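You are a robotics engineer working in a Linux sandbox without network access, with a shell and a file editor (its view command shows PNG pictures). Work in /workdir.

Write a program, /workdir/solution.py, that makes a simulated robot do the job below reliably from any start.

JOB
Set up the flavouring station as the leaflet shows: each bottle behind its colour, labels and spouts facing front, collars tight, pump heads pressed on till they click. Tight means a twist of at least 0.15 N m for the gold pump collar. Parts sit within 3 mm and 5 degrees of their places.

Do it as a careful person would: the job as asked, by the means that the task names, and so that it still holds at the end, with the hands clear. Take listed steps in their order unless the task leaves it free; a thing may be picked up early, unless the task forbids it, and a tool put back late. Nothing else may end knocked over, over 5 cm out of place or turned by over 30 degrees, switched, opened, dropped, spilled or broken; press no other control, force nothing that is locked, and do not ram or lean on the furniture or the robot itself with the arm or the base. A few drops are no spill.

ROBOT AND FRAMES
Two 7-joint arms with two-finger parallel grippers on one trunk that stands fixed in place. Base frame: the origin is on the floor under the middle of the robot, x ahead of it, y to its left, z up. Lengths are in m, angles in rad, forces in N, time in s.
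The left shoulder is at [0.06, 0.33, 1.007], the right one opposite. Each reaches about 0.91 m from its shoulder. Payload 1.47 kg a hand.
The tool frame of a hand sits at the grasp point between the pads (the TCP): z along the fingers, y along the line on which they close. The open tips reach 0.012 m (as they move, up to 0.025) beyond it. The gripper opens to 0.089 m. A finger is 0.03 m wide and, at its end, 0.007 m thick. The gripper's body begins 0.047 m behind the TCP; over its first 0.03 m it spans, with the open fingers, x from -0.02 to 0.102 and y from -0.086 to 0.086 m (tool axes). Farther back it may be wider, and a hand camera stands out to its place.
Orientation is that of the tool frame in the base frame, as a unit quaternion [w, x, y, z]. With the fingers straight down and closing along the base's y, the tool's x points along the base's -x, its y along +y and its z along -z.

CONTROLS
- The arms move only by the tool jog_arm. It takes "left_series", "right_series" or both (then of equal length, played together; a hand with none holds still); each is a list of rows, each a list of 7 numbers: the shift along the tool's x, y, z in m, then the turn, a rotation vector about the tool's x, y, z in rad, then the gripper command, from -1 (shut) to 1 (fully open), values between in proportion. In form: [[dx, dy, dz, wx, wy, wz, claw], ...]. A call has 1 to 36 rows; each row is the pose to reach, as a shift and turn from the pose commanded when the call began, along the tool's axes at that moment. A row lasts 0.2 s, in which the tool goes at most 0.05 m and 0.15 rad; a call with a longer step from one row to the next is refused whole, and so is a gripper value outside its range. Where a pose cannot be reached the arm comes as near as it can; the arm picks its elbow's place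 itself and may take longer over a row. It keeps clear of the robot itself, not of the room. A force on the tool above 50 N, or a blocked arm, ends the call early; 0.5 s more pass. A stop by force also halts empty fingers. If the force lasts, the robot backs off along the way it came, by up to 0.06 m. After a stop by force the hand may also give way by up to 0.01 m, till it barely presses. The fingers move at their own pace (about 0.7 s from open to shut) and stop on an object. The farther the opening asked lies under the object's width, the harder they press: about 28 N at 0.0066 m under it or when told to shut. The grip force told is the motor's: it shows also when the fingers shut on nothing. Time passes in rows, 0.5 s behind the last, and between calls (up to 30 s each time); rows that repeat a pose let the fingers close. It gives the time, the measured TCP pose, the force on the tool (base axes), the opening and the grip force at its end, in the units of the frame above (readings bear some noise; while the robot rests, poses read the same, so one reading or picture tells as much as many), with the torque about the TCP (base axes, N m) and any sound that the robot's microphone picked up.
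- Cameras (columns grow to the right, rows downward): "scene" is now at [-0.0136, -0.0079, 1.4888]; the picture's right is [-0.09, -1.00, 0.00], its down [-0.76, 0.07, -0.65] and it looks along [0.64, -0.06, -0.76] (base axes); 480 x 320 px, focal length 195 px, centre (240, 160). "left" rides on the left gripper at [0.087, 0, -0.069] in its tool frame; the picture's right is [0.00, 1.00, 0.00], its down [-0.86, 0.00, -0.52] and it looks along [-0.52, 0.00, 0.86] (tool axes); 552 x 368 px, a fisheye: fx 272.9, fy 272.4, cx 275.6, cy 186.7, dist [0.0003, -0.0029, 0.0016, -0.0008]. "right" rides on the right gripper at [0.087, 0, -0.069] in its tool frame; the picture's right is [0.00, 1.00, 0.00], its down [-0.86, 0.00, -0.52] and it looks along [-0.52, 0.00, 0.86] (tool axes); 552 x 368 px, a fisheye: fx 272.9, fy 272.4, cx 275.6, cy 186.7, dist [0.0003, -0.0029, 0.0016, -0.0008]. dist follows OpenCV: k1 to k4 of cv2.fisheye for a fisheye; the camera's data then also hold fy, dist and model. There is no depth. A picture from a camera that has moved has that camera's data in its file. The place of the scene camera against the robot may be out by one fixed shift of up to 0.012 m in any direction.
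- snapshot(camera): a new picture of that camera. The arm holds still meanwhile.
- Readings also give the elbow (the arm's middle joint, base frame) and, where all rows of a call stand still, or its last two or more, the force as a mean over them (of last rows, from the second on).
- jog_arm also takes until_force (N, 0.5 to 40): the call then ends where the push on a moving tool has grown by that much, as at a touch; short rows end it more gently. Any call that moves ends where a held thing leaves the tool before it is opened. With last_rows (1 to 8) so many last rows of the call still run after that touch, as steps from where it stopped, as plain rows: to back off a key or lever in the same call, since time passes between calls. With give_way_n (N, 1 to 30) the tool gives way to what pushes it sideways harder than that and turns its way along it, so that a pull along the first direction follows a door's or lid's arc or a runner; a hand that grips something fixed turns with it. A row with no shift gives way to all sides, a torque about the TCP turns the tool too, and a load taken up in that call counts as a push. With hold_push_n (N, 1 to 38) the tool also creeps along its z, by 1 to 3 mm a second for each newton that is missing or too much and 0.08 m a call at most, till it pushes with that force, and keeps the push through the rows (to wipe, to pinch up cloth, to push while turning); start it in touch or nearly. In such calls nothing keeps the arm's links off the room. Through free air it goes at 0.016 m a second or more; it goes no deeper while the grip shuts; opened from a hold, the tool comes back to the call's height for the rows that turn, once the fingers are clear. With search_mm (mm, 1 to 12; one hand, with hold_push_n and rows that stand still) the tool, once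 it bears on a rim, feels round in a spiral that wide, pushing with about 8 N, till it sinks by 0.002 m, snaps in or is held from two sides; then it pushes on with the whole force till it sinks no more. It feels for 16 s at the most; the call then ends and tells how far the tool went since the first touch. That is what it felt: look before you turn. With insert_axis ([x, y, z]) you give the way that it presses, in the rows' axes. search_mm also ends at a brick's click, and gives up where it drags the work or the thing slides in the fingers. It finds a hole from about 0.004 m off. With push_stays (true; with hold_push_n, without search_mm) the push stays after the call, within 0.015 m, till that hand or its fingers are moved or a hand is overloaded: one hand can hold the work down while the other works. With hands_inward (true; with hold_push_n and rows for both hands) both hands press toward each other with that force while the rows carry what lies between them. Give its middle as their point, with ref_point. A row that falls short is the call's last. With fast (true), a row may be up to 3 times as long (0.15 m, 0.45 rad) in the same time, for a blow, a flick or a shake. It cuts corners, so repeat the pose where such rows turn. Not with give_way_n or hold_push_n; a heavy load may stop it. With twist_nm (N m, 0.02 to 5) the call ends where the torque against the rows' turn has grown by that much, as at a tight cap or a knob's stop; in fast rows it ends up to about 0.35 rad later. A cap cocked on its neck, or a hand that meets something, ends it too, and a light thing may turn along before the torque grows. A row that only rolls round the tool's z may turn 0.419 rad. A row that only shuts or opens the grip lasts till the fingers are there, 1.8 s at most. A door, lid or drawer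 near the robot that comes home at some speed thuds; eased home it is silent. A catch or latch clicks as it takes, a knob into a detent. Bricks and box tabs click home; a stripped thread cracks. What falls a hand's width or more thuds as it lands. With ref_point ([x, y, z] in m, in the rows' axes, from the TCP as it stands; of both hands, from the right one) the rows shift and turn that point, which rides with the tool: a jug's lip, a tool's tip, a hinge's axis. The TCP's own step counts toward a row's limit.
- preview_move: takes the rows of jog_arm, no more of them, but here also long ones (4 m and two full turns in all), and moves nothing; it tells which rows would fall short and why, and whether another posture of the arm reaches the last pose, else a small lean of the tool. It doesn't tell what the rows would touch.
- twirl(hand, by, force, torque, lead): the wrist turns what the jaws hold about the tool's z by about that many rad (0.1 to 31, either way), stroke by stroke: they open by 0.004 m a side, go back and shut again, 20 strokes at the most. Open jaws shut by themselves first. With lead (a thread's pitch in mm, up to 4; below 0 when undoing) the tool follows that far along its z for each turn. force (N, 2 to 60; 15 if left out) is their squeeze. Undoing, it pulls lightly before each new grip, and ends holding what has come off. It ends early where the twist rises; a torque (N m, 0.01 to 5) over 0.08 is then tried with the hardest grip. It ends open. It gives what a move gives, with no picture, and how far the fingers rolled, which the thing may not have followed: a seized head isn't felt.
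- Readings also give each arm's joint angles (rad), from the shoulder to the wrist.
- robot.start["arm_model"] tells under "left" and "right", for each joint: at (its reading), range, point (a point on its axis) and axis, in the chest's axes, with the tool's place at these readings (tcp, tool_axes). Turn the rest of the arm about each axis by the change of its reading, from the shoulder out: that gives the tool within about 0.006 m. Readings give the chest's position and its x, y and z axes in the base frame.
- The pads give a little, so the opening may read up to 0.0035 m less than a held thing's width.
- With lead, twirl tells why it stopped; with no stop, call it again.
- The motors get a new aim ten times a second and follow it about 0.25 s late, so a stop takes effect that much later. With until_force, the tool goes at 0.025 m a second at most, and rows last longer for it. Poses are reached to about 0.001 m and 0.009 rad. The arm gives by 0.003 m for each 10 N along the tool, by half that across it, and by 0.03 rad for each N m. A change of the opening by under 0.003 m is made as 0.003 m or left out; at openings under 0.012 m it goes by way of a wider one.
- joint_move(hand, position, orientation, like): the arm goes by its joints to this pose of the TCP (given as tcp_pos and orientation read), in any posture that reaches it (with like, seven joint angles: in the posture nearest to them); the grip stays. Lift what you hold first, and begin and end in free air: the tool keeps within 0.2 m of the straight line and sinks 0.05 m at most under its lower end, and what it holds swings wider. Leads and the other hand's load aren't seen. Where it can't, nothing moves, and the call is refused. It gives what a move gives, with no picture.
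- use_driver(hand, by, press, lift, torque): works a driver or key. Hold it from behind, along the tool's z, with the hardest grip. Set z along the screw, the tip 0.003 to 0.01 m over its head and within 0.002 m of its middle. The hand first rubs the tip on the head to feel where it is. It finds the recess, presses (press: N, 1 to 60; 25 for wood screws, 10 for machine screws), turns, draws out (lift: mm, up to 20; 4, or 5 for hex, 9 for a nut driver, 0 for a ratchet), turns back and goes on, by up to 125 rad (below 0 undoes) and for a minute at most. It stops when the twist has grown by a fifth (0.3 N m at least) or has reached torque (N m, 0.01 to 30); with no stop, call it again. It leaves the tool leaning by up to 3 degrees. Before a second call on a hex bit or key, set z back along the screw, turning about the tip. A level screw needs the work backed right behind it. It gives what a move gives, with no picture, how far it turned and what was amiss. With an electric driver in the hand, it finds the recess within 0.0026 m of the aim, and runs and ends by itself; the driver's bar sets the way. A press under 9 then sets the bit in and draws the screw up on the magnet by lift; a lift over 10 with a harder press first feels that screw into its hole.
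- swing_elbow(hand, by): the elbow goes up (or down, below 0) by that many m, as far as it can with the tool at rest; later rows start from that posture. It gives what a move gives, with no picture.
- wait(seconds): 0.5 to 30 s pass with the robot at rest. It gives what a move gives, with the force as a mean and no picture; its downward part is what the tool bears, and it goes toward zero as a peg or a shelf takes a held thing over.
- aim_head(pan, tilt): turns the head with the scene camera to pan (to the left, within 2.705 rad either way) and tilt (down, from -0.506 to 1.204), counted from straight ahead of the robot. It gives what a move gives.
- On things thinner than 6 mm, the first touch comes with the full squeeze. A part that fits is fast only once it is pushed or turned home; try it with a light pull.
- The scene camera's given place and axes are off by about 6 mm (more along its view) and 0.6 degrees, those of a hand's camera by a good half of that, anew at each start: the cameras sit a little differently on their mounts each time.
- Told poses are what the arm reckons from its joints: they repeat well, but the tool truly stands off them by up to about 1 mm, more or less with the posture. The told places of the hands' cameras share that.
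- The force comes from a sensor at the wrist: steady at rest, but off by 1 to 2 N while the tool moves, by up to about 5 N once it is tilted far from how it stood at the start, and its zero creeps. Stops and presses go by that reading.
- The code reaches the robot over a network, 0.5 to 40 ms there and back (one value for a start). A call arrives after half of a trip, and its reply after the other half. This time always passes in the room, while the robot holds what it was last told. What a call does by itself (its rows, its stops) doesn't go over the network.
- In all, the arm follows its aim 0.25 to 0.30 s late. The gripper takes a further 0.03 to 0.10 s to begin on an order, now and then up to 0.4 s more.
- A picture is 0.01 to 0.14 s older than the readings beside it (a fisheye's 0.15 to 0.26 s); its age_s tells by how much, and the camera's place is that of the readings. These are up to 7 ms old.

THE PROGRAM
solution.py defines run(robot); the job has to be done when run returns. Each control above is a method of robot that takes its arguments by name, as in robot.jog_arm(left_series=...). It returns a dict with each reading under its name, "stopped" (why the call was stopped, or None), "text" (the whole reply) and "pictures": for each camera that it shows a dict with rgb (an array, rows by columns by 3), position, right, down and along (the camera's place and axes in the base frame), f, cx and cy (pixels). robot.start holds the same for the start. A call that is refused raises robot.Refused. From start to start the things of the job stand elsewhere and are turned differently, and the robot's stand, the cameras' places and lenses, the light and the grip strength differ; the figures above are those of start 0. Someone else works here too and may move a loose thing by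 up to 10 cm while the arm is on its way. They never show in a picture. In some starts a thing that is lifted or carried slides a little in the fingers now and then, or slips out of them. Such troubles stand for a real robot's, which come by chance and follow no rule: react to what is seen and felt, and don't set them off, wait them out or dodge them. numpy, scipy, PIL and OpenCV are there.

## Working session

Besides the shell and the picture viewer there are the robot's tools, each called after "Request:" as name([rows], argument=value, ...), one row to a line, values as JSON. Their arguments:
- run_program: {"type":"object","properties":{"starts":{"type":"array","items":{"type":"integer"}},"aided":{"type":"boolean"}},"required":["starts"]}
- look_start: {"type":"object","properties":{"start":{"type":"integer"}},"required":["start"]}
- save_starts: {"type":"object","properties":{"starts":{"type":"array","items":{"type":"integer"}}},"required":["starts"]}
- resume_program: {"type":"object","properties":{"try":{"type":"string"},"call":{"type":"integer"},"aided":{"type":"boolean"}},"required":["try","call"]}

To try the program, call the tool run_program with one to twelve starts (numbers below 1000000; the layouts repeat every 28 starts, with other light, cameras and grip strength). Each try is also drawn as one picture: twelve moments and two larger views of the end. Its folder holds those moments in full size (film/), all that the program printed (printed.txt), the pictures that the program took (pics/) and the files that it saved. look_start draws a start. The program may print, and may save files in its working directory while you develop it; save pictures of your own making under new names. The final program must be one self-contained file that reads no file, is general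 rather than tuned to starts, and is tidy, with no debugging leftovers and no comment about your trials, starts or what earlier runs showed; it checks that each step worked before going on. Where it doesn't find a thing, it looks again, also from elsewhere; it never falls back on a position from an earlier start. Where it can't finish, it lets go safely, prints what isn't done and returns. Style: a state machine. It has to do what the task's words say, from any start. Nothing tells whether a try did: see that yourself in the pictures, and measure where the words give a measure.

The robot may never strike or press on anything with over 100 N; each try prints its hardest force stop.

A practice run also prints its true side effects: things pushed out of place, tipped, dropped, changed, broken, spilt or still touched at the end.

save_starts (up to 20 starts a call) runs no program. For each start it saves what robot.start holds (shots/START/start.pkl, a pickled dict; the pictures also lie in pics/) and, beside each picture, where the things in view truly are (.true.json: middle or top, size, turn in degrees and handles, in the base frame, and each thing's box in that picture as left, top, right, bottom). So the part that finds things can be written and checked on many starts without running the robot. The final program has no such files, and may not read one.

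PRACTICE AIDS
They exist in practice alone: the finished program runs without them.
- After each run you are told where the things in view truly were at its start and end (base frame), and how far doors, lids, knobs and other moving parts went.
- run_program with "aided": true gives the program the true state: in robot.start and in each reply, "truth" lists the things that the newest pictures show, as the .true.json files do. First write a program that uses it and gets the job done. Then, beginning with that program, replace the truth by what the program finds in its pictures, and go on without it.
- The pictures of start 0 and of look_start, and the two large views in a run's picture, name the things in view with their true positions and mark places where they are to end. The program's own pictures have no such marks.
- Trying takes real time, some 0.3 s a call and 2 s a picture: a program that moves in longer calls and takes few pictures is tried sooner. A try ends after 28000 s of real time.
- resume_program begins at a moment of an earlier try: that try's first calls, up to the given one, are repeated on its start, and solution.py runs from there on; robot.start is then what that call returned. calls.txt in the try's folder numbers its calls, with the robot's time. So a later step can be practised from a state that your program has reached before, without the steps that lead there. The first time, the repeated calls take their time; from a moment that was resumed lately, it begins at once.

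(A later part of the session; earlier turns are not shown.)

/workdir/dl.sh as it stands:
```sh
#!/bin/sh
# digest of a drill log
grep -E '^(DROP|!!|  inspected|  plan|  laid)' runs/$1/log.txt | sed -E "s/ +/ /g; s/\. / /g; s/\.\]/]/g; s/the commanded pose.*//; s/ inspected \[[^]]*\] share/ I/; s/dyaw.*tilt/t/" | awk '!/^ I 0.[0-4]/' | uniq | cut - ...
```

Request:
run_program(starts=[100,101,102,103,104,105,106,107,108,109,110,111])

```text
start 100: the program ran to its end; ended at 1936 s after 1297 calls; force stops 0; side effects: none; picture: runs/020_start100/film.png
truly, at the start (base frame, m): oak syrup stand middle [0.74, -0.045, 0.773], turned -90.0 degrees; square caramel bottle middle [0.695, 0.395, 0.816], turned -88.0 degrees; square mint bottle middle [0.697, 0.319, 0.816], turned -88.0 degrees; square cherry bottle middle [0.699, 0.243, 0.816], turned -88.0 degrees; square blueberry bottle middle [0.701, 0.167, 0.816], turned -88.0 degrees; dip tube pump middle [0.707, -0.266, 0.829], turned -86.0 degrees; dip tube pump middle [0.711, -0.336, 0.829], turned -86.0 degrees; dip tube pump middle [0.716, -0.405, 0.829], turned -86.0 degrees; dip tube pump middle [0.72, -0.475, 0.829], turned -86.0 degrees; black drip pan middle [0.644, -0.375, 0.762], turned -86.0 degrees; steel drip grate middle [0.531, -0.477, 0.768], turned 91.0 degrees; gold pump collar middle [0.623, 0.393, 0.764], turned -88.0 degrees; gold pump collar middle [0.625, 0.317, 0.764], turned -88.0 degrees; gold pump collar middle [0.627, 0.241, 0.764], turned -88.0 degrees; gold pump collar middle [0.629, 0.165, 0.764], turned -88.0 degrees; black pump head middle [0.556, 0.391, 0.765], turned -88.0 degrees
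truly, at the end (base frame, m): oak syrup stand middle [0.74, -0.045, 0.773], turned -90.0 degrees; square caramel bottle middle [0.778, 0.053, 0.824], turned -90.0 degrees; square mint bottle middle [0.778, -0.013, 0.824], turned -90.0 degrees; square cherry bottle middle [0.778, -0.079, 0.824], turned -90.0 degrees; square blueberry bottle middle [0.777, -0.145, 0.824], turned -90.0 degrees; dip tube pump middle [0.778, 0.053, 0.849], turned -62.0 degrees; dip tube pump middle [0.778, -0.012, 0.849], turned -62.0 degrees; dip tube pump middle [0.778, -0.079, 0.849], turned -62.0 degrees; dip tube pump middle [0.777, -0.145, 0.849], turned -62.0 degrees; black drip pan middle [0.707, -0.044, 0.77], turned -90.0 degrees; steel drip grate middle [0.706, -0.043, 0.778], turned 90.0 degrees; gold pump collar middle [0.778, 0.053, 0.882], turned -118.0 degrees; gold pump collar middle [0.778, -0.013, 0.882], turned -117.0 degrees; gold pump collar middle [0.778, -0.079, 0.882], turned -106.0 degrees; gold pump collar middle [0.777, -0.145, 0.882], turned -120.0 degrees; black pump head middle [0.757, 0.053, 0.926], turned -90.0 degrees
427 close_in: the green bottle has been moved
done 18 of 18 clock 1936.0

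start 101: the program ran to its end; ended at 1976 s after 1107 calls; force stops 0; side effects: none; picture: runs/020_start101/film.png
truly, at the start (base frame, m): oak syrup stand middle [0.74, 0.055, 0.773], turned -90.0 degrees; square caramel bottle middle [0.717, 0.474, 0.816], turned -90.0 degrees; square mint bottle middle [0.717, 0.398, 0.816], turned -90.0 degrees; square cherry bottle middle [0.717, 0.322, 0.816], turned -90.0 degrees; square blueberry bottle middle [0.717, 0.246, 0.816], turned -90.0 degrees; dip tube pump middle [0.705, -0.159, 0.829], turned -91.0 degrees; dip tube pump middle [0.704, -0.229, 0.829], turned -91.0 degrees; dip tube pump middle [0.703, -0.299, 0.829], turned -91.0 degrees; dip tube pump middle [0.702, -0.369, 0.829], turned -91.0 degrees; black drip pan middle [0.634, -0.263, 0.762], turned -91.0 degrees; steel drip grate middle [0.556, -0.262, 0.773], turned -91.0 degrees; gold pump collar middle [0.645, 0.474, 0.764], turned -90.0 degrees; gold pump collar middle [0.645, 0.398, 0.764], turned -90.0 degrees; gold pump collar middle [0.645, 0.322, 0.764], turned -90.0 degrees; gold pump collar middle [0.645, 0.246, 0.764], turned -90.0 degrees; black pump head middle [0.578, 0.474, 0.765], turned -90.0 degrees
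truly, at the end (base frame, m): oak syrup stand middle [0.74, 0.055, 0.773], turned -90.0 degrees; square caramel bottle middle [0.717, 0.474, 0.816], turned -90.0 degrees; square mint bottle middle [0.717, 0.398, 0.816], turned -90.0 degrees; square cherry bottle middle [0.717, 0.322, 0.816], turned -90.0 degrees; square blueberry bottle middle [0.599, 0.055, 0.812], turned -100.0 degrees; dip tube pump middle [0.705, -0.159, 0.829], turned -91.0 degrees; dip tube pump middle [0.704, -0.229, 0.829], turned -91.0 degrees; dip tube pump middle [0.703, -0.299, 0.829], turned -91.0 degrees; dip tube pump middle [0.702, -0.369, 0.829], turned -91.0 degrees; black drip pan middle [0.707, 0.054, 0.77], turned -90.0 degrees; steel drip grate middle [0.707, 0.053, 0.778], turned -90.0 degrees; gold pump collar middle [0.645, 0.474, 0.764], turned -90.0 degrees; gold pump collar middle [0.645, 0.398, 0.764], turned -90.0 degrees; gold pump collar middle [0.645, 0.322, 0.764], turned -90.0 degrees; gold pump collar middle [0.645, 0.246, 0.764], turned -90.0 degrees; black pump head middle [0.578, 0.474, 0.765], turned -90.0 degrees
273 tuck: the grate does not go into its place
688 insert: the blue bottle catches 34 mm above its place
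787 pick_up: the fingers met something on the way to the blue bottle
1529 pick_up: the fingers met something on the way to the blue bottle
1712 pick_up: the fingers do not hold the blue bottle
1966 pick_up: the fingers met something on the way to the blue bottle
1966 not done: blue bottle
1966 not done: red bottle
1966 not done: green bottle
1966 not done: orange bottle
1966 not done: pump on the orange bottle
1966 not done: pump on the green bottle
1966 not done: pump on the red bottle
1966 not done: pump on the blue bottle
1966 not done: collar on the blue bottle
1966 not done: collar on the red bottle
1966 not done: collar on the green bottle
1966 not done: collar on the orange bottle
1966 not done: head on the blue bottle
1966 not done: head on the red bottle
1966 not done: head on the green bottle
1966 not done: head on the orange bottle
done 2 of 18 clock 1975.7

start 102: the program ran to its end; ended at 1865 s after 1228 calls; force stops 0; side effects: none; picture: runs/020_start102/film.png
truly, at the start (base frame, m): oak syrup stand middle [0.64, 0.055, 0.773], turned -90.0 degrees; square caramel bottle middle [0.61, 0.482, 0.816], turned -91.0 degrees; square mint bottle middle [0.608, 0.406, 0.816], turned -91.0 degrees; square cherry bottle middle [0.606, 0.33, 0.816], turned -91.0 degrees; square blueberry bottle middle [0.604, 0.254, 0.816], turned -91.0 degrees; dip tube pump middle [0.614, -0.159, 0.829], turned -93.0 degrees; dip tube pump middle [0.61, -0.229, 0.829], turned -93.0 degrees; dip tube pump middle [0.607, -0.299, 0.829], turned -93.0 degrees; dip tube pump middle [0.603, -0.369, 0.829], turned -93.0 degrees; black drip pan middle [0.539, -0.26, 0.762], turned -93.0 degrees; steel drip grate middle [0.448, -0.213, 0.773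], turned 72.0 degrees; gold pump collar middle [0.538, 0.484, 0.764], turned -91.0 degrees; gold pump collar middle [0.536, 0.408, 0.764], turned -91.0 degrees; gold pump collar middle [0.534, 0.332, 0.764], turned -91.0 degrees; gold pump collar middle [0.532, 0.256, 0.764], turned -91.0 degrees; black pump head middle [0.47, 0.485, 0.765], turned -91.0 degrees
truly, at the end (base frame, m): oak syrup stand middle [0.64, 0.055, 0.773], turned -90.0 degrees; square caramel bottle middle [0.678, 0.154, 0.824], turned -90.0 degrees; square mint bottle middle [0.678, 0.088, 0.824], turned -90.0 degrees; square cherry bottle middle [0.678, 0.022, 0.824], turned -90.0 degrees; square blueberry bottle middle [0.677, -0.044, 0.824], turned -90.0 degrees; dip tube pump middle [0.678, 0.153, 0.849], turned -65.0 degrees; dip tube pump middle [0.677, 0.087, 0.849], turned -68.0 degrees; dip tube pump middle [0.677, 0.022, 0.849], turned -69.0 degrees; dip tube pump middle [0.677, -0.044, 0.849], turned -65.0 degrees; black drip pan middle [0.607, 0.054, 0.77], turned -90.0 degrees; steel drip grate middle [0.607, 0.053, 0.778], turned 90.0 degrees; gold pump collar middle [0.678, 0.154, 0.882], turned -136.0 degrees; gold pump collar middle [0.678, 0.088, 0.882], turned -130.0 degrees; gold pump collar middle [0.678, 0.022, 0.882], turned -125.0 degrees; gold pump collar middle [0.677, -0.044, 0.882], turned -125.0 degrees; black pump head middle [0.657, 0.154, 0.925], turned -91.0 degrees
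282 tuck: the grate does not go into its place
done 18 of 18 clock 1865.4

start 103: the program ran to its end; ended at 2035 s after 1372 calls; force stops 0; side effects: none; picture: runs/020_start103/film.png
truly, at the start (base frame, m): oak syrup stand middle [0.74, -0.044, 0.773], turned -92.0 degrees; square caramel bottle middle [0.693, 0.406, 0.816], turned -90.0 degrees; square mint bottle middle [0.694, 0.33, 0.816], turned -90.0 degrees; square cherry bottle middle [0.694, 0.254, 0.816], turned -90.0 degrees; square blueberry bottle middle [0.694, 0.178, 0.816], turned -90.0 degrees; dip tube pump middle [0.706, -0.266, 0.829], turned -90.0 degrees; dip tube pump middle [0.706, -0.336, 0.829], turned -90.0 degrees; dip tube pump middle [0.706, -0.406, 0.829], turned -90.0 degrees; dip tube pump middle [0.706, -0.476, 0.829], turned -90.0 degrees; black drip pan middle [0.636, -0.371, 0.762], turned -90.0 degrees; steel drip grate middle [0.567, -0.346, 0.77], turned -90.0 degrees; gold pump collar middle [0.621, 0.406, 0.764], turned -90.0 degrees; gold pump collar middle [0.622, 0.33, 0.764], turned -90.0 degrees; gold pump collar middle [0.622, 0.254, 0.764], turned -90.0 degrees; gold pump collar middle [0.622, 0.178, 0.764], turned -90.0 degrees; black pump head middle [0.554, 0.405, 0.765], turned -90.0 degrees
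truly, at the end (base frame, m): oak syrup stand middle [0.739, -0.044, 0.773], turned -92.0 degrees; square caramel bottle middle [0.781, 0.053, 0.824], turned -92.0 degrees; square mint bottle middle [0.779, -0.012, 0.824], turned -93.0 degrees; square cherry bottle middle [0.776, -0.078, 0.824], turned -92.0 degrees; square blueberry bottle middle [0.775, -0.143, 0.824], turned -92.0 degrees; dip tube pump middle [0.781, 0.053, 0.849], turned -67.0 degrees; dip tube pump middle [0.778, -0.012, 0.849], turned -68.0 degrees; dip tube pump middle [0.777, -0.079, 0.849], turned -72.0 degrees; dip tube pump middle [0.775, -0.143, 0.849], turned -62.0 degrees; black drip pan middle [0.707, -0.042, 0.77], turned -92.0 degrees; steel drip grate middle [0.706, -0.041, 0.778], turned -92.0 degrees; gold pump collar middle [0.781, 0.053, 0.882], turned -135.0 degrees; gold pump collar middle [0.779, -0.012, 0.882], turned -117.0 degrees; gold pump collar middle [0.776, -0.078, 0.882], turned -108.0 degrees; gold pump collar middle [0.775, -0.143, 0.882], turned -131.0 degrees; black pump head middle [0.76, 0.054, 0.925], turned -92.0 degrees
89 close_in: the drip pan has been moved
195 tuck: the drip pan does not go into its place
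done 18 of 18 clock 2035.5

start 104: the program ran to its end; ended at 1773 s after 955 calls; force stops 0; side effects: none; picture: runs/020_start104/film.png
truly, at the start (base frame, m): oak syrup stand middle [0.69, 0.005, 0.773], turned -90.0 degrees; square caramel bottle middle [0.667, 0.424, 0.816], turned -90.0 degrees; square mint bottle middle [0.667, 0.348, 0.816], turned -90.0 degrees; square cherry bottle middle [0.667, 0.272, 0.816], turned -90.0 degrees; square blueberry bottle middle [0.667, 0.196, 0.816], turned -90.0 degrees; dip tube pump middle [0.675, -0.195, 0.829], turned -90.0 degrees; dip tube pump middle [0.675, -0.265, 0.829], turned -90.0 degrees; dip tube pump middle [0.675, -0.335, 0.829], turned -90.0 degrees; dip tube pump middle [0.675, -0.405, 0.829], turned -90.0 degrees; black drip pan middle [0.605, -0.3, 0.762], turned -90.0 degrees; steel drip grate middle [0.511, -0.254, 0.774], turned -100.0 degrees; gold pump collar middle [0.595, 0.424, 0.764], turned -90.0 degrees; gold pump collar middle [0.595, 0.348, 0.764], turned -90.0 degrees; gold pump collar middle [0.595, 0.272, 0.764], turned -90.0 degrees; gold pump collar middle [0.595, 0.196, 0.764], turned -90.0 degrees; black pump head middle [0.528, 0.424, 0.765], turned -90.0 degrees
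truly, at the end (base frame, m): oak syrup stand middle [0.69, 0.005, 0.773], turned -90.0 degrees; square caramel bottle middle [0.667, 0.424, 0.816], turned -90.0 degrees; square mint bottle middle [0.667, 0.348, 0.816], turned -90.0 degrees; square cherry bottle middle [0.667, 0.272, 0.816], turned -90.0 degrees; square blueberry bottle middle [0.543, -0.003, 0.774], turned 70.0 degrees; dip tube pump middle [0.675, -0.196, 0.829], turned -90.0 degrees; dip tube pump middle [0.675, -0.266, 0.829], turned -90.0 degrees; dip tube pump middle [0.675, -0.336, 0.829], turned -90.0 degrees; dip tube pump middle [0.675, -0.406, 0.829], turned -90.0 degrees; black drip pan middle [0.657, 0.004, 0.77], turned -90.0 degrees; steel drip grate middle [0.657, 0.003, 0.778], turned -90.0 degrees; gold pump collar middle [0.595, 0.424, 0.764], turned -90.0 degrees; gold pump collar middle [0.595, 0.348, 0.764], turned -90.0 degrees; gold pump collar middle [0.595, 0.272, 0.764], turned -90.0 degrees; gold pump collar middle [0.595, 0.196, 0.764], turned -90.0 degrees; black pump head middle [0.528, 0.424, 0.765], turned -90.0 degrees
280 tuck: the grate does not go into its place
577 close_in: the blue bottle has been moved
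607 grasp: the left hand was stopped: stopped in row 6 (left hand): the held thing left the tool; the commanded po
613 recover: the left hand was stopped: stopped (left hand): the held thing left the tool; the commanded pose is n
659 pick_up: no hand gets at the blue bottle as it lies
934 pick_up: the fingers do not hold the blue bottle
1337 pick_up: no hand gets at the blue bottle as it lies
1508 pick_up: no hand gets at the blue bottle as it lies
1755 pick_up: no hand gets at the blue bottle as it lies
1755 not done: blue bottle
1755 not done: red bottle
1755 not done: green bottle
1755 not done: orange bottle
1755 not done: pump on the orange bottle
1755 not done: pump on the green bottle
1755 not done: pump on the red bottle
1755 not done: pump on the blue bottle
1755 not done: collar on the blue bottle
1755 not done: collar on the red bottle
1755 not done: collar on the green bottle
1755 not done: collar on the orange bottle
1755 not done: head on the blue bottle
1755 not done: head on the red bottle
1755 not done: head on the green bottle
1755 not done: head on the orange bottle
done 2 of 18 clock 1773.0

start 105: the program ran to its end; ended at 1874 s after 1288 calls; force stops 0; side effects: none; picture: runs/020_start105/film.png
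truly, at the start (base frame, m): oak syrup stand middle [0.74, -0.045, 0.773], turned -90.0 degrees; square caramel bottle middle [0.717, 0.374, 0.816], turned -90.0 degrees; square mint bottle middle [0.717, 0.298, 0.816], turned -90.0 degrees; square cherry bottle middle [0.717, 0.222, 0.816], turned -90.0 degrees; square blueberry bottle middle [0.717, 0.146, 0.816], turned -90.0 degrees; dip tube pump middle [0.715, -0.27, 0.829], turned -93.0 degrees; dip tube pump middle [0.712, -0.34, 0.829], turned -93.0 degrees; dip tube pump middle [0.708, -0.409, 0.829], turned -93.0 degrees; dip tube pump middle [0.705, -0.479, 0.829], turned -93.0 degrees; black drip pan middle [0.64, -0.371, 0.762], turned -93.0 degrees; steel drip grate middle [0.562, -0.368, 0.773], turned -93.0 degrees; gold pump collar middle [0.645, 0.374, 0.764], turned -90.0 degrees; gold pump collar middle [0.645, 0.298, 0.764], turned -90.0 degrees; gold pump collar middle [0.645, 0.222, 0.764], turned -90.0 degrees; gold pump collar middle [0.645, 0.146, 0.764], turned -90.0 degrees; black pump head middle [0.578, 0.374, 0.765], turned -90.0 degrees
truly, at the end (base frame, m): oak syrup stand middle [0.74, -0.045, 0.773], turned -90.0 degrees; square caramel bottle middle [0.778, 0.053, 0.824], turned -90.0 degrees; square mint bottle middle [0.778, -0.013, 0.824], turned -90.0 degrees; square cherry bottle middle [0.778, -0.078, 0.824], turned -90.0 degrees; square blueberry bottle middle [0.778, -0.144, 0.824], turned -90.0 degrees; dip tube pump middle [0.778, 0.054, 0.849], turned -68.0 degrees; dip tube pump middle [0.778, -0.012, 0.849], turned -69.0 degrees; dip tube pump middle [0.778, -0.078, 0.849], turned -71.0 degrees; dip tube pump middle [0.777, -0.144, 0.849], turned -64.0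 degrees; black drip pan middle [0.707, -0.046, 0.77], turned -90.0 degrees; steel drip grate middle [0.707, -0.047, 0.778], turned -90.0 degrees; gold pump collar middle [0.778, 0.053, 0.882], turned -121.0 degrees; gold pump collar middle [0.778, -0.013, 0.882], turned -113.0 degrees; gold pump collar middle [0.778, -0.078, 0.882], turned -106.0 degrees; gold pump collar middle [0.778, -0.144, 0.882], turned -124.0 degrees; black pump head middle [0.757, 0.053, 0.926], turned -89.0 degrees
360 close_in: the green bottle has been moved
382 close_in: the green bottle has been moved
done 18 of 18 clock 1874.2

start 106: the program ran to its end; ended at 1620 s after 1045 calls; force stops 0; side effects: none; picture: runs/020_start106/film.png
truly, at the start (base frame, m): oak syrup stand middle [0.64, 0.005, 0.773], turned -90.0 degrees; square caramel bottle middle [0.599, 0.441, 0.816], turned -87.0 degrees; square mint bottle middle [0.603, 0.365, 0.816], turned -87.0 degrees; square cherry bottle middle [0.607, 0.289, 0.816], turned -87.0 degrees; square blueberry bottle middle [0.611, 0.214, 0.816], turned -87.0 degrees; dip tube pump middle [0.625, -0.208, 0.829], turned -90.0 degrees; dip tube pump middle [0.624, -0.278, 0.829], turned -90.0 degrees; dip tube pump middle [0.624, -0.348, 0.829], turned -90.0 degrees; dip tube pump middle [0.623, -0.418, 0.829], turned -90.0 degrees; black drip pan middle [0.554, -0.312, 0.762], turned -90.0 degrees; steel drip grate middle [0.476, -0.312, 0.773], turned -90.0 degrees; gold pump collar middle [0.527, 0.437, 0.764], turned -87.0 degrees; gold pump collar middle [0.531, 0.362, 0.764], turned -87.0 degrees; gold pump collar middle [0.535, 0.286, 0.764], turned -87.0 degrees; gold pump collar middle [0.539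, 0.21, 0.764], turned -87.0 degrees; black pump head middle [0.46, 0.434, 0.765], turned -87.0 degrees
truly, at the end (base frame, m): oak syrup stand middle [0.64, 0.005, 0.773], turned -90.0 degrees; square caramel bottle middle [0.678, 0.103, 0.824], turned -90.0 degrees; square mint bottle middle [0.678, 0.037, 0.824], turned -90.0 degrees; square cherry bottle middle [0.678, -0.029, 0.824], turned -90.0 degrees; square blueberry bottle middle [0.677, -0.094, 0.824], turned -90.0 degrees; dip tube pump middle [0.678, 0.103, 0.849], turned -65.0 degrees; dip tube pump middle [0.678, 0.037, 0.849], turned -66.0 degrees; dip tube pump middle [0.678, -0.029, 0.849], turned -67.0 degrees; dip tube pump middle [0.677, -0.094, 0.849], turned -60.0 degrees; black drip pan middle [0.607, 0.006, 0.77], turned -90.0 degrees; steel drip grate middle [0.608, 0.007, 0.778], turned -90.0 degrees; gold pump collar middle [0.678, 0.103, 0.882], turned -131.0 degrees; gold pump collar middle [0.678, 0.037, 0.882], turned -126.0 degrees; gold pump collar middle [0.678, -0.029, 0.882], turned -125.0 degrees; gold pump collar middle [0.677, -0.094, 0.882], turned -120.0 degrees; black pump head middle [0.657, 0.103, 0.926], turned -90.0 degrees
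done 18 of 18 clock 1620.3

start 107: the program ran to its end; ended at 1814 s after 968 calls; force stops 0; side effects: none; picture: runs/020_start107/film.png
truly, at the start (base frame, m): oak syrup stand middle [0.69, 0.105, 0.773], turned -90.0 degrees; square caramel bottle middle [0.652, 0.543, 0.816], turned -91.0 degrees; square mint bottle middle [0.65, 0.467, 0.816], turned -91.0 degrees; square cherry bottle middle [0.648, 0.391, 0.816], turned -91.0 degrees; square blueberry bottle middle [0.646, 0.315, 0.816], turned -91.0 degrees; dip tube pump middle [0.673, -0.112, 0.829], turned -92.0 degrees; dip tube pump middle [0.67, -0.182, 0.829], turned -92.0 degrees; dip tube pump middle [0.667, -0.252, 0.829], turned -92.0 degrees; dip tube pump middle [0.665, -0.322, 0.829], turned -92.0 degrees; black drip pan middle [0.599, -0.215, 0.762], turned -92.0 degrees; steel drip grate middle [0.51, -0.246, 0.774], turned -105.0 degrees; gold pump collar middle [0.58, 0.545, 0.764], turned -91.0 degrees; gold pump collar middle [0.578, 0.469, 0.764], turned -91.0 degrees; gold pump collar middle [0.576, 0.393, 0.764], turned -91.0 degrees; gold pump collar middle [0.574, 0.317, 0.764], turned -91.0 degrees; black pump head middle [0.512, 0.546, 0.765], turned -91.0 degrees
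truly, at the end (base frame, m): oak syrup stand middle [0.687, 0.093, 0.773], turned -89.0 degrees; square caramel bottle middle [0.652, 0.543, 0.816], turned -91.0 degrees; square mint bottle middle [0.65, 0.467, 0.816], turned -91.0 degrees; square cherry bottle middle [0.648, 0.391, 0.816], turned -91.0 degrees; square blueberry bottle middle [0.556, 0.081, 0.774], turned 20.0 degrees; dip tube pump middle [0.677, -0.11, 0.829], turned -93.0 degrees; dip tube pump middle [0.672, -0.181, 0.829], turned -93.0 degrees; dip tube pump middle [0.669, -0.251, 0.829], turned -93.0 degrees; dip tube pump middle [0.666, -0.321, 0.829], turned -93.0 degrees; black drip pan middle [0.655, 0.092, 0.77], turned -89.0 degrees; steel drip grate middle [0.654, 0.091, 0.778], turned -89.0 degrees; gold pump collar middle [0.58, 0.545, 0.764], turned -91.0 degrees; gold pump collar middle [0.578, 0.469, 0.764], turned -91.0 degrees; gold pump collar middle [0.576, 0.393, 0.764], turned -91.0 degrees; gold pump collar middle [0.574, 0.317, 0.764], turned -91.0 degrees; black pump head middle [0.512, 0.546, 0.765], turned -91.0 degrees
172 tuck: the drip pan does not go into its place
471 insert: the blue bottle catches 39 mm above its place
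523 pick_up: no hand gets at the blue bottle as it lies
744 pick_up: the fingers do not hold the blue bottle
885 pick_up: the fingers do not hold the blue bottle
1133 pick_up: the fingers do not hold the blue bottle
1663 pick_up: the fingers do not hold the blue bottle
1788 not done: blue bottle
1788 not done: red bottle
1788 not done: green bottle
1788 not done: orange bottle
1788 not done: pump on the orange bottle
1788 not done: pump on the green bottle
1788 not done: pump on the red bottle
1788 not done: pump on the blue bottle
1788 not done: collar on the blue bottle
1788 not done: collar on the red bottle
1788 not done: collar on the green bottle
1788 not done: collar on the orange bottle
1788 not done: head on the blue bottle
1788 not done: head on the red bottle
1788 not done: head on the green bottle
1788 not done: head on the orange bottle
done 2 of 18 clock 1813.8

start 108: the program ran to its end; ended at 1713 s after 944 calls; force stops 0; side effects: none; picture: runs/020_start108/film.png
truly, at the start (base frame, m): oak syrup stand middle [0.74, 0.005, 0.773], turned -90.0 degrees; square caramel bottle middle [0.712, 0.427, 0.816], turned -93.0 degrees; square mint bottle middle [0.707, 0.352, 0.816], turned -93.0 degrees; square cherry bottle middle [0.702, 0.276, 0.816], turned -93.0 degrees; square blueberry bottle middle [0.698, 0.2, 0.816], turned -93.0 degrees; dip tube pump middle [0.725, -0.195, 0.829], turned -90.0 degrees; dip tube pump middle [0.725, -0.265, 0.829], turned -90.0 degrees; dip tube pump middle [0.725, -0.335, 0.829], turned -90.0 degrees; dip tube pump middle [0.725, -0.405, 0.829], turned -90.0 degrees; black drip pan middle [0.655, -0.3, 0.762], turned -90.0 degrees; steel drip grate middle [0.577, -0.3, 0.773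], turned -90.0 degrees; gold pump collar middle [0.64, 0.432, 0.764], turned -93.0 degrees; gold pump collar middle [0.635, 0.356, 0.764], turned -93.0 degrees; gold pump collar middle [0.63, 0.28, 0.764], turned -93.0 degrees; gold pump collar middle [0.626, 0.204, 0.764], turned -93.0 degrees; black pump head middle [0.572, 0.436, 0.765], turned -93.0 degrees
truly, at the end (base frame, m): oak syrup stand middle [0.739, 0.005, 0.773], turned -90.0 degrees; square caramel bottle middle [0.712, 0.427, 0.816], turned -93.0 degrees; square mint bottle middle [0.707, 0.352, 0.816], turned -93.0 degrees; square cherry bottle middle [0.607, -0.005, 0.774], turned 110.0 degrees; square blueberry bottle middle [0.777, -0.094, 0.824], turned -89.0 degrees; dip tube pump middle [0.725, -0.195, 0.829], turned -90.0 degrees; dip tube pump middle [0.725, -0.265, 0.829], turned -90.0 degrees; dip tube pump middle [0.725, -0.335, 0.829], turned -90.0 degrees; dip tube pump middle [0.725, -0.405, 0.829], turned -90.0 degrees; black drip pan middle [0.707, 0.006, 0.77], turned -90.0 degrees; steel drip grate middle [0.708, 0.007, 0.778], turned -90.0 degrees; gold pump collar middle [0.64, 0.432, 0.764], turned -93.0 degrees; gold pump collar middle [0.635, 0.356, 0.764], turned -93.0 degrees; gold pump collar middle [0.63, 0.28, 0.764], turned -93.0 degrees; gold pump collar middle [0.626, 0.204, 0.764], turned -93.0 degrees; black pump head middle [0.572, 0.436, 0.765], turned -93.0 degrees
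439 insert: the red bottle catches 34 mm above its place
1053 pick_up: the fingers met something on the way to the red bottle
1139 pick_up: the fingers met something on the way to the red bottle
1227 pick_up: the fingers met something on the way to the red bottle
1690 not done: red bottle
1690 not done: green bottle
1690 not done: orange bottle
1690 not done: pump on the orange bottle
1690 not done: pump on the green bottle
1690 not done: pump on the red bottle
1690 not done: pump on the blue bottle
1690 not done: collar on the blue bottle
1690 not done: collar on the red bottle
1690 not done: collar on the green bottle
1690 not done: collar on the orange bottle
1690 not done: head on the blue bottle
1690 not done: head on the red bottle
1690 not done: head on the green bottle
1690 not done: head on the orange bottle
done 3 of 18 clock 1712.9

start 109: the program ran to its end; ended at 1607 s after 1039 calls; force stops 0; side effects: none; picture: runs/020_start109/film.png
truly, at the start (base frame, m): oak syrup stand middle [0.64, 0.005, 0.773], turned -90.0 degrees; square caramel bottle middle [0.598, 0.449, 0.816], turned -88.0 degrees; square mint bottle middle [0.601, 0.373, 0.816], turned -88.0 degrees; square cherry bottle middle [0.604, 0.297, 0.816], turned -88.0 degrees; square blueberry bottle middle [0.607, 0.221, 0.816], turned -88.0 degrees; dip tube pump middle [0.625, -0.195, 0.829], turned -90.0 degrees; dip tube pump middle [0.625, -0.265, 0.829], turned -90.0 degrees; dip tube pump middle [0.625, -0.335, 0.829], turned -90.0 degrees; dip tube pump middle [0.625, -0.405, 0.829], turned -90.0 degrees; black drip pan middle [0.555, -0.3, 0.762], turned -90.0 degrees; steel drip grate middle [0.437, -0.363, 0.769], turned -82.0 degrees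; gold pump collar middle [0.526, 0.446, 0.764], turned -88.0 degrees; gold pump collar middle [0.529, 0.37, 0.764], turned -88.0 degrees; gold pump collar middle [0.532, 0.294, 0.764], turned -88.0 degrees; gold pump collar middle [0.535, 0.218, 0.764], turned -88.0 degrees; black pump head middle [0.459, 0.443, 0.765], turned -88.0 degrees
truly, at the end (base frame, m): oak syrup stand middle [0.64, 0.005, 0.773], turned -90.0 degrees; square caramel bottle middle [0.678, 0.103, 0.824], turned -90.0 degrees; square mint bottle middle [0.678, 0.038, 0.824], turned -90.0 degrees; square cherry bottle middle [0.677, -0.028, 0.824], turned -90.0 degrees; square blueberry bottle middle [0.678, -0.095, 0.824], turned -90.0 degrees; dip tube pump middle [0.678, 0.103, 0.849], turned -71.0 degrees; dip tube pump middle [0.678, 0.038, 0.849], turned -66.0 degrees; dip tube pump middle [0.677, -0.028, 0.849], turned -66.0 degrees; dip tube pump middle [0.677, -0.095, 0.849], turned -63.0 degrees; black drip pan middle [0.607, 0.006, 0.77], turned -90.0 degrees; steel drip grate middle [0.606, 0.007, 0.778], turned -90.0 degrees; gold pump collar middle [0.678, 0.103, 0.882], turned -132.0 degrees; gold pump collar middle [0.678, 0.038, 0.882], turned -128.0 degrees; gold pump collar middle [0.677, -0.028, 0.882], turned -126.0 degrees; gold pump collar middle [0.678, -0.095, 0.882], turned -121.0 degrees; black pump head middle [0.657, 0.103, 0.926], turned -90.0 degrees
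done 18 of 18 clock 1607.2

start 110: the program ran to its end; ended at 1656 s after 1097 calls; force stops 0; side effects: none; picture: runs/020_start110/film.png
truly, at the start (base frame, m): oak syrup stand middle [0.64, 0.105, 0.773], turned -90.0 degrees; square caramel bottle middle [0.617, 0.524, 0.816], turned -90.0 degrees; square mint bottle middle [0.617, 0.448, 0.816], turned -90.0 degrees; square cherry bottle middle [0.617, 0.372, 0.816], turned -90.0 degrees; square blueberry bottle middle [0.617, 0.296, 0.816], turned -90.0 degrees; dip tube pump middle [0.616, -0.12, 0.829], turned -93.0 degrees; dip tube pump middle [0.613, -0.19, 0.829], turned -93.0 degrees; dip tube pump middle [0.61, -0.259, 0.829], turned -93.0 degrees; dip tube pump middle [0.607, -0.329, 0.829], turned -93.0 degrees; black drip pan middle [0.542, -0.221, 0.762], turned -93.0 degrees; steel drip grate middle [0.464, -0.218, 0.773], turned -93.0 degrees; gold pump collar middle [0.545, 0.524, 0.764], turned -90.0 degrees; gold pump collar middle [0.545, 0.448, 0.764], turned -90.0 degrees; gold pump collar middle [0.545, 0.372, 0.764], turned -90.0 degrees; gold pump collar middle [0.545, 0.296, 0.764], turned -90.0 degrees; black pump head middle [0.478, 0.524, 0.765], turned -90.0 degrees
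truly, at the end (base frame, m): oak syrup stand middle [0.64, 0.105, 0.773], turned -90.0 degrees; square caramel bottle middle [0.677, 0.203, 0.824], turned -90.0 degrees; square mint bottle middle [0.678, 0.137, 0.824], turned -90.0 degrees; square cherry bottle middle [0.678, 0.071, 0.824], turned -90.0 degrees; square blueberry bottle middle [0.677, 0.005, 0.824], turned -90.0 degrees; dip tube pump middle [0.677, 0.203, 0.849], turned -63.0 degrees; dip tube pump middle [0.678, 0.137, 0.849], turned -70.0 degrees; dip tube pump middle [0.678, 0.071, 0.849], turned -62.0 degrees; dip tube pump middle [0.677, 0.005, 0.849], turned -64.0 degrees; black drip pan middle [0.607, 0.106, 0.77], turned -90.0 degrees; steel drip grate middle [0.607, 0.107, 0.778], turned -90.0 degrees; gold pump collar middle [0.677, 0.203, 0.882], turned -128.0 degrees; gold pump collar middle [0.678, 0.137, 0.882], turned -127.0 degrees; gold pump collar middle [0.678, 0.071, 0.882], turned -127.0 degrees; gold pump collar middle [0.677, 0.005, 0.882], turned -119.0 degrees; black pump head middle [0.656, 0.203, 0.926], turned -91.0 degrees
done 18 of 18 clock 1655.5

start 111: the program ran to its end; ended at 1844 s after 1203 calls; force stops 0; side effects: none; picture: runs/020_start111/film.png
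truly, at the start (base frame, m): oak syrup stand middle [0.69, 0.105, 0.773], turned -90.0 degrees; square caramel bottle middle [0.664, 0.549, 0.816], turned -93.0 degrees; square mint bottle middle [0.66, 0.473, 0.816], turned -93.0 degrees; square cherry bottle middle [0.655, 0.397, 0.816], turned -93.0 degrees; square blueberry bottle middle [0.651, 0.321, 0.816], turned -93.0 degrees; dip tube pump middle [0.658, -0.107, 0.829], turned -89.0 degrees; dip tube pump middle [0.659, -0.177, 0.829], turned -89.0 degrees; dip tube pump middle [0.659, -0.247, 0.829], turned -89.0 degrees; dip tube pump middle [0.66, -0.317, 0.829], turned -89.0 degrees; black drip pan middle [0.589, -0.212, 0.762], turned -89.0 degrees; steel drip grate middle [0.511, -0.213, 0.773], turned -89.0 degrees; gold pump collar middle [0.592, 0.553, 0.764], turned -93.0 degrees; gold pump collar middle [0.588, 0.477, 0.764], turned -93.0 degrees; gold pump collar middle [0.583, 0.401, 0.764], turned -93.0 degrees; gold pump collar middle [0.579, 0.325, 0.764], turned -93.0 degrees; black pump head middle [0.525, 0.557, 0.765], turned -93.0 degrees
truly, at the end (base frame, m): oak syrup stand middle [0.69, 0.105, 0.773], turned -90.0 degrees; square caramel bottle middle [0.727, 0.203, 0.824], turned -90.0 degrees; square mint bottle middle [0.728, 0.137, 0.824], turned -90.0 degrees; square cherry bottle middle [0.728, 0.071, 0.824], turned -90.0 degrees; square blueberry bottle middle [0.728, 0.005, 0.824], turned -90.0 degrees; dip tube pump middle [0.728, 0.203, 0.849], turned -66.0 degrees; dip tube pump middle [0.728, 0.138, 0.849], turned -61.0 degrees; dip tube pump middle [0.728, 0.071, 0.849], turned -70.0 degrees; dip tube pump middle [0.728, 0.005, 0.849], turned -62.0 degrees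; black drip pan middle [0.657, 0.104, 0.77], turned -90.0 degrees; steel drip grate middle [0.658, 0.103, 0.778], turned -90.0 degrees; gold pump collar middle [0.727, 0.203, 0.882], turned -136.0 degrees; gold pump collar middle [0.728, 0.137, 0.882], turned -131.0 degrees; gold pump collar middle [0.728, 0.071, 0.882], turned -130.0 degrees; gold pump collar middle [0.728, 0.005, 0.882], turned -123.0 degrees; black pump head middle [0.707, 0.204, 0.927], turned -93.0 degrees
282 tuck: the grate does not go into its place
done 18 of 18 clock 1844.0
```

```bash
cd /workdir; cat lg.sh; W=170 ./lg.sh 020_start101 "CLOSE_IN ('blue" 60
```

```text
#!/bin/sh
# lg.sh run from-pattern nlines
sed -E "s/(left|right) joints allow[^]]*\]//; s/stopped in row [0-9]+ \((left|right) hand\)=.*//; s/ +/ /g; s/'//g" runs/$1/log.txt | awk -v p="$2" -v k="${4:-1}" '$0~p{c++} c>=k' | head -${3:-40} | cut -c1-${W:-200}awk: cmd. line:1: (FILENAME=- FNR=1) fatal: invalid regexp: unbalanced (: /CLOSE_IN ('blue/
```

```bash
cd /workdir && for s in 101 104 107 108; do echo == $s; W=140 ./dl.sh 020_start$s 1 22; done
```

```text
== 101
!! tuck: the grate does not go into its place
 laid lean 0 heading 0 foot 1.7
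 I 0.61 at [-140.3 1.2 7.6] z [ 1 -1 100] x [100 -2 -1] -
!! insert: the blue bottle catches 34 mm above its place
 laid lean 0 heading 0 foot 0.2
 I 0.72 at [-137 1.8 65.1] z [ 3 -0 -100] x [100 1 3] -
 plan left w 48 yaw -89 tilt -25 -> yaw -30 tilt 65 lean 90 heading 60
!! pick_up: the fingers met something on the way to the blue bottle
 I 0.72 at [-137.6 1.6 65.6] z [ 2 1 -100] x [-100 -4 -2] -
 plan right w 48 yaw 2 tilt 65 -> yaw 120 tilt -25 lean 91 heading 120
 laid lean 91 heading 120 foot -1.0
 I 0.61 at [-132 -7.1 27.3] z [-51 86 0] x [ 3 2 -100] -
 plan right w 48 yaw 121 tilt -25 -> yaw 0 tilt 65 lean 0 heading 0
 laid lean 1 heading 0 foot -1.9
 I 0.71 at [-135.3 2.1 66.5] z [ 2 0 -100] x [100 -0 2] -
 plan right w 48 yaw 90 tilt 55 -> yaw 120 tilt -35 lean 90 heading 30
 laid lean 90 heading 30 foot -3.0
 I 0.55 at [-130.4 -7.8 26 ] z [-51 86 0] x [86 51 1] -
 plan left w 48 yaw -59 tilt 55 -> yaw -100 tilt -35 lean 0 heading -10
 laid lean 0 heading -10 foot -1.9
 I 0.71 at [-140 5.2 66 ] z [ 2 0 -100] x [ 99 -16 2] -
 plan right w 48 yaw 171 tilt -25 -> yaw 30 tilt 65 lean 91 heading 30
== 104
!! tuck: the grate does not go into its place
 laid lean 0 heading -0 foot 2.3
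 I 0.69 at [-138.5 -0.1 6.8] z [ -0 -2 100] x [100 0 0] -
!! close_in: the blue bottle has been moved
!! grasp: the left hand was stopped: stopped in row 6 (left hand): the held thing left the tool; 
!! recover: the left hand was stopped: stopped (left hand): the held thing left the tool; 
 I 0.60 at [-36.3 -57.6 31 ] z [ 6 99 -10] x [-52 12 84] -
!! pick_up: no hand gets at the blue bottle as it lies
 I 0.54 at [-40.2 7.8 60.6] z [ 58 -23 -78] x [-11 -97 20] -
 I 0.56 at [-32.8 59.3 26.6] z [ 2 -100 1] x [77 2 64] -
 I 0.74 at [-53 -83.5 72 ] z [-54 26 80] x [ 11 97 -24] -
 plan left w 48 yaw -6 tilt 55 -> yaw -80 tilt 20 lean 1 heading 10
!! pick_up: the fingers do not hold the blue bottle
 I 0.66 at [-125.1 85.1 25.1] z [ -9 -100 -0] x [ -2 0 100] -
 plan right w 48 yaw 85 tilt 55 -> yaw -30 tilt -35 lean 0 heading -30
 laid lean 0 heading -30 foot -3.0
 I 0.77 at [-140.9 1 63.7] z [ 3 1 -100] x [ 87 -50 2] -
 plan right w 48 yaw 60 tilt 65 -> yaw 70 tilt -25 lean 91 heading -20
 laid lean 91 heading -20 foot -0.1
 I 0.56 at [-37 -14.1 27.7] z [ 6 99 -14] x [-89 -1 -46] -
 I 0.59 at [-36 37.7 31.2] z [ 6 -99 -9] x [83 0 55] -
!! pick_up: no hand gets at the blue bottle as it lies
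== 107
!! tuck: the drip pan does not go into its place
 laid lean 0 heading 0 foot 4.4
 I 0.99 at [-138.2 0.9 7.2] z [ -7 1 100] x [100 -0 7] -
!! insert: the blue bottle catches 39 mm above its place
 laid lean 0 heading 0 foot 5.0
 I 0.56 at [-35.1 11.8 29.6] z [ 9 -98 -17] x [-84 1 -54] -
!! pick_up: no hand gets at the blue bottle as it lies
 I 0.52 at [-33.7 -14 29.1] z [ -2 100 7] x [-63 -6 78] -
 I 0.65 at [-51.2 21.2 87.8] z [-52 24 82] x [85 3 53] -
 plan left w 48 yaw -6 tilt 55 -> yaw 0 tilt 23 lean 0 heading -0
!! pick_up: the fingers do not hold the blue bottle
 I 0.57 at [-35 -16 54.6] z [ 56 -31 -76] x [-20 -95 24] -
 plan left w 48 yaw -12 tilt -5 -> yaw -30 tilt 48 lean 89 heading -120
!! pick_up: the fingers do not hold the blue bottle
 I 0.56 at [-45.3 2.4 73.3] z [ 54 -24 -81] x [-12 -97 21] -
 plan left w 48 yaw -7 tilt 5 -> yaw -30 tilt 60 lean 91 heading -120
!! pick_up: the fingers do not hold the blue bottle
 I 0.74 at [-137.8 14.5 65.4] z [ 2 1 -100] x [100 -0 2] -
 plan right w 48 yaw 90 tilt 65 -> yaw 110 tilt -25 lean 91 heading 20
 laid lean 91 heading 20 foot 0.4
 I 0.55 at [-47.2 96.1 75.4] z [-53 -11 84] x [-84 -1 -54] -
 I 0.62 at [-132.8 -8 25.6] z [-34 94 1] x [94 34 0] -
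== 108
!! insert: the red bottle catches 34 mm above its place
 laid lean 0 heading -0 foot -0.6
 I 0.83 at [-138.8 0.1 65.6] z [ 2 -0 -100] x [100 -0 2] -
 plan left w 48 yaw -0 tilt 65 -> yaw -90 tilt -25 lean 91 heading 90
 laid lean 91 heading 90 foot -0.0
 I 0.64 at [-139.4 7.3 26.9] z [ -0 -100 0] x [ 2 -0 -100] -
 plan left w 48 yaw -90 tilt -15 -> yaw 0 tilt 75 lean 0 heading -0
 laid lean 0 heading 0 foot -2.7
 I 0.79 at [-136.8 -0.8 65.6] z [ 2 -0 -100] x [100 -0 2] -
 plan left w 48 yaw -90 tilt 55 -> yaw -100 tilt -35 lean 90 heading -10
 laid lean 90 heading -10 foot -0.2
 I 0.59 at [-136.5 8.1 25.9] z [-17 -99 1] x [ 99 -17 -2] -
 plan right w 48 yaw 80 tilt 55 -> yaw 110 tilt -35 lean 0 heading 20
 laid lean 0 heading 20 foot -3.9
 I 0.78 at [-139.3 -2.8 65.3] z [ 2 -2 -100] x [94 33 1] -
 plan right w 48 yaw 109 tilt -25 -> yaw 30 tilt 65 lean 92 heading -60
!! pick_up: the fingers met something on the way to the red bottle
 I 0.78 at [-138.7 -2.8 64 ] z [ 2 -2 -100] x [95 32 1] -
 plan left w 48 yaw -161 tilt -25 -> yaw -30 tilt 65 lean 90 heading -30
!! pick_up: the fingers met something on the way to the red bottle
 I 0.77 at [-139.7 -2.9 65.6] z [ 1 -2 -100] x [95 33 1] -
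 plan right w 48 yaw -71 tilt -25 -> yaw 30 tilt 63 lean 91 heading 120
```

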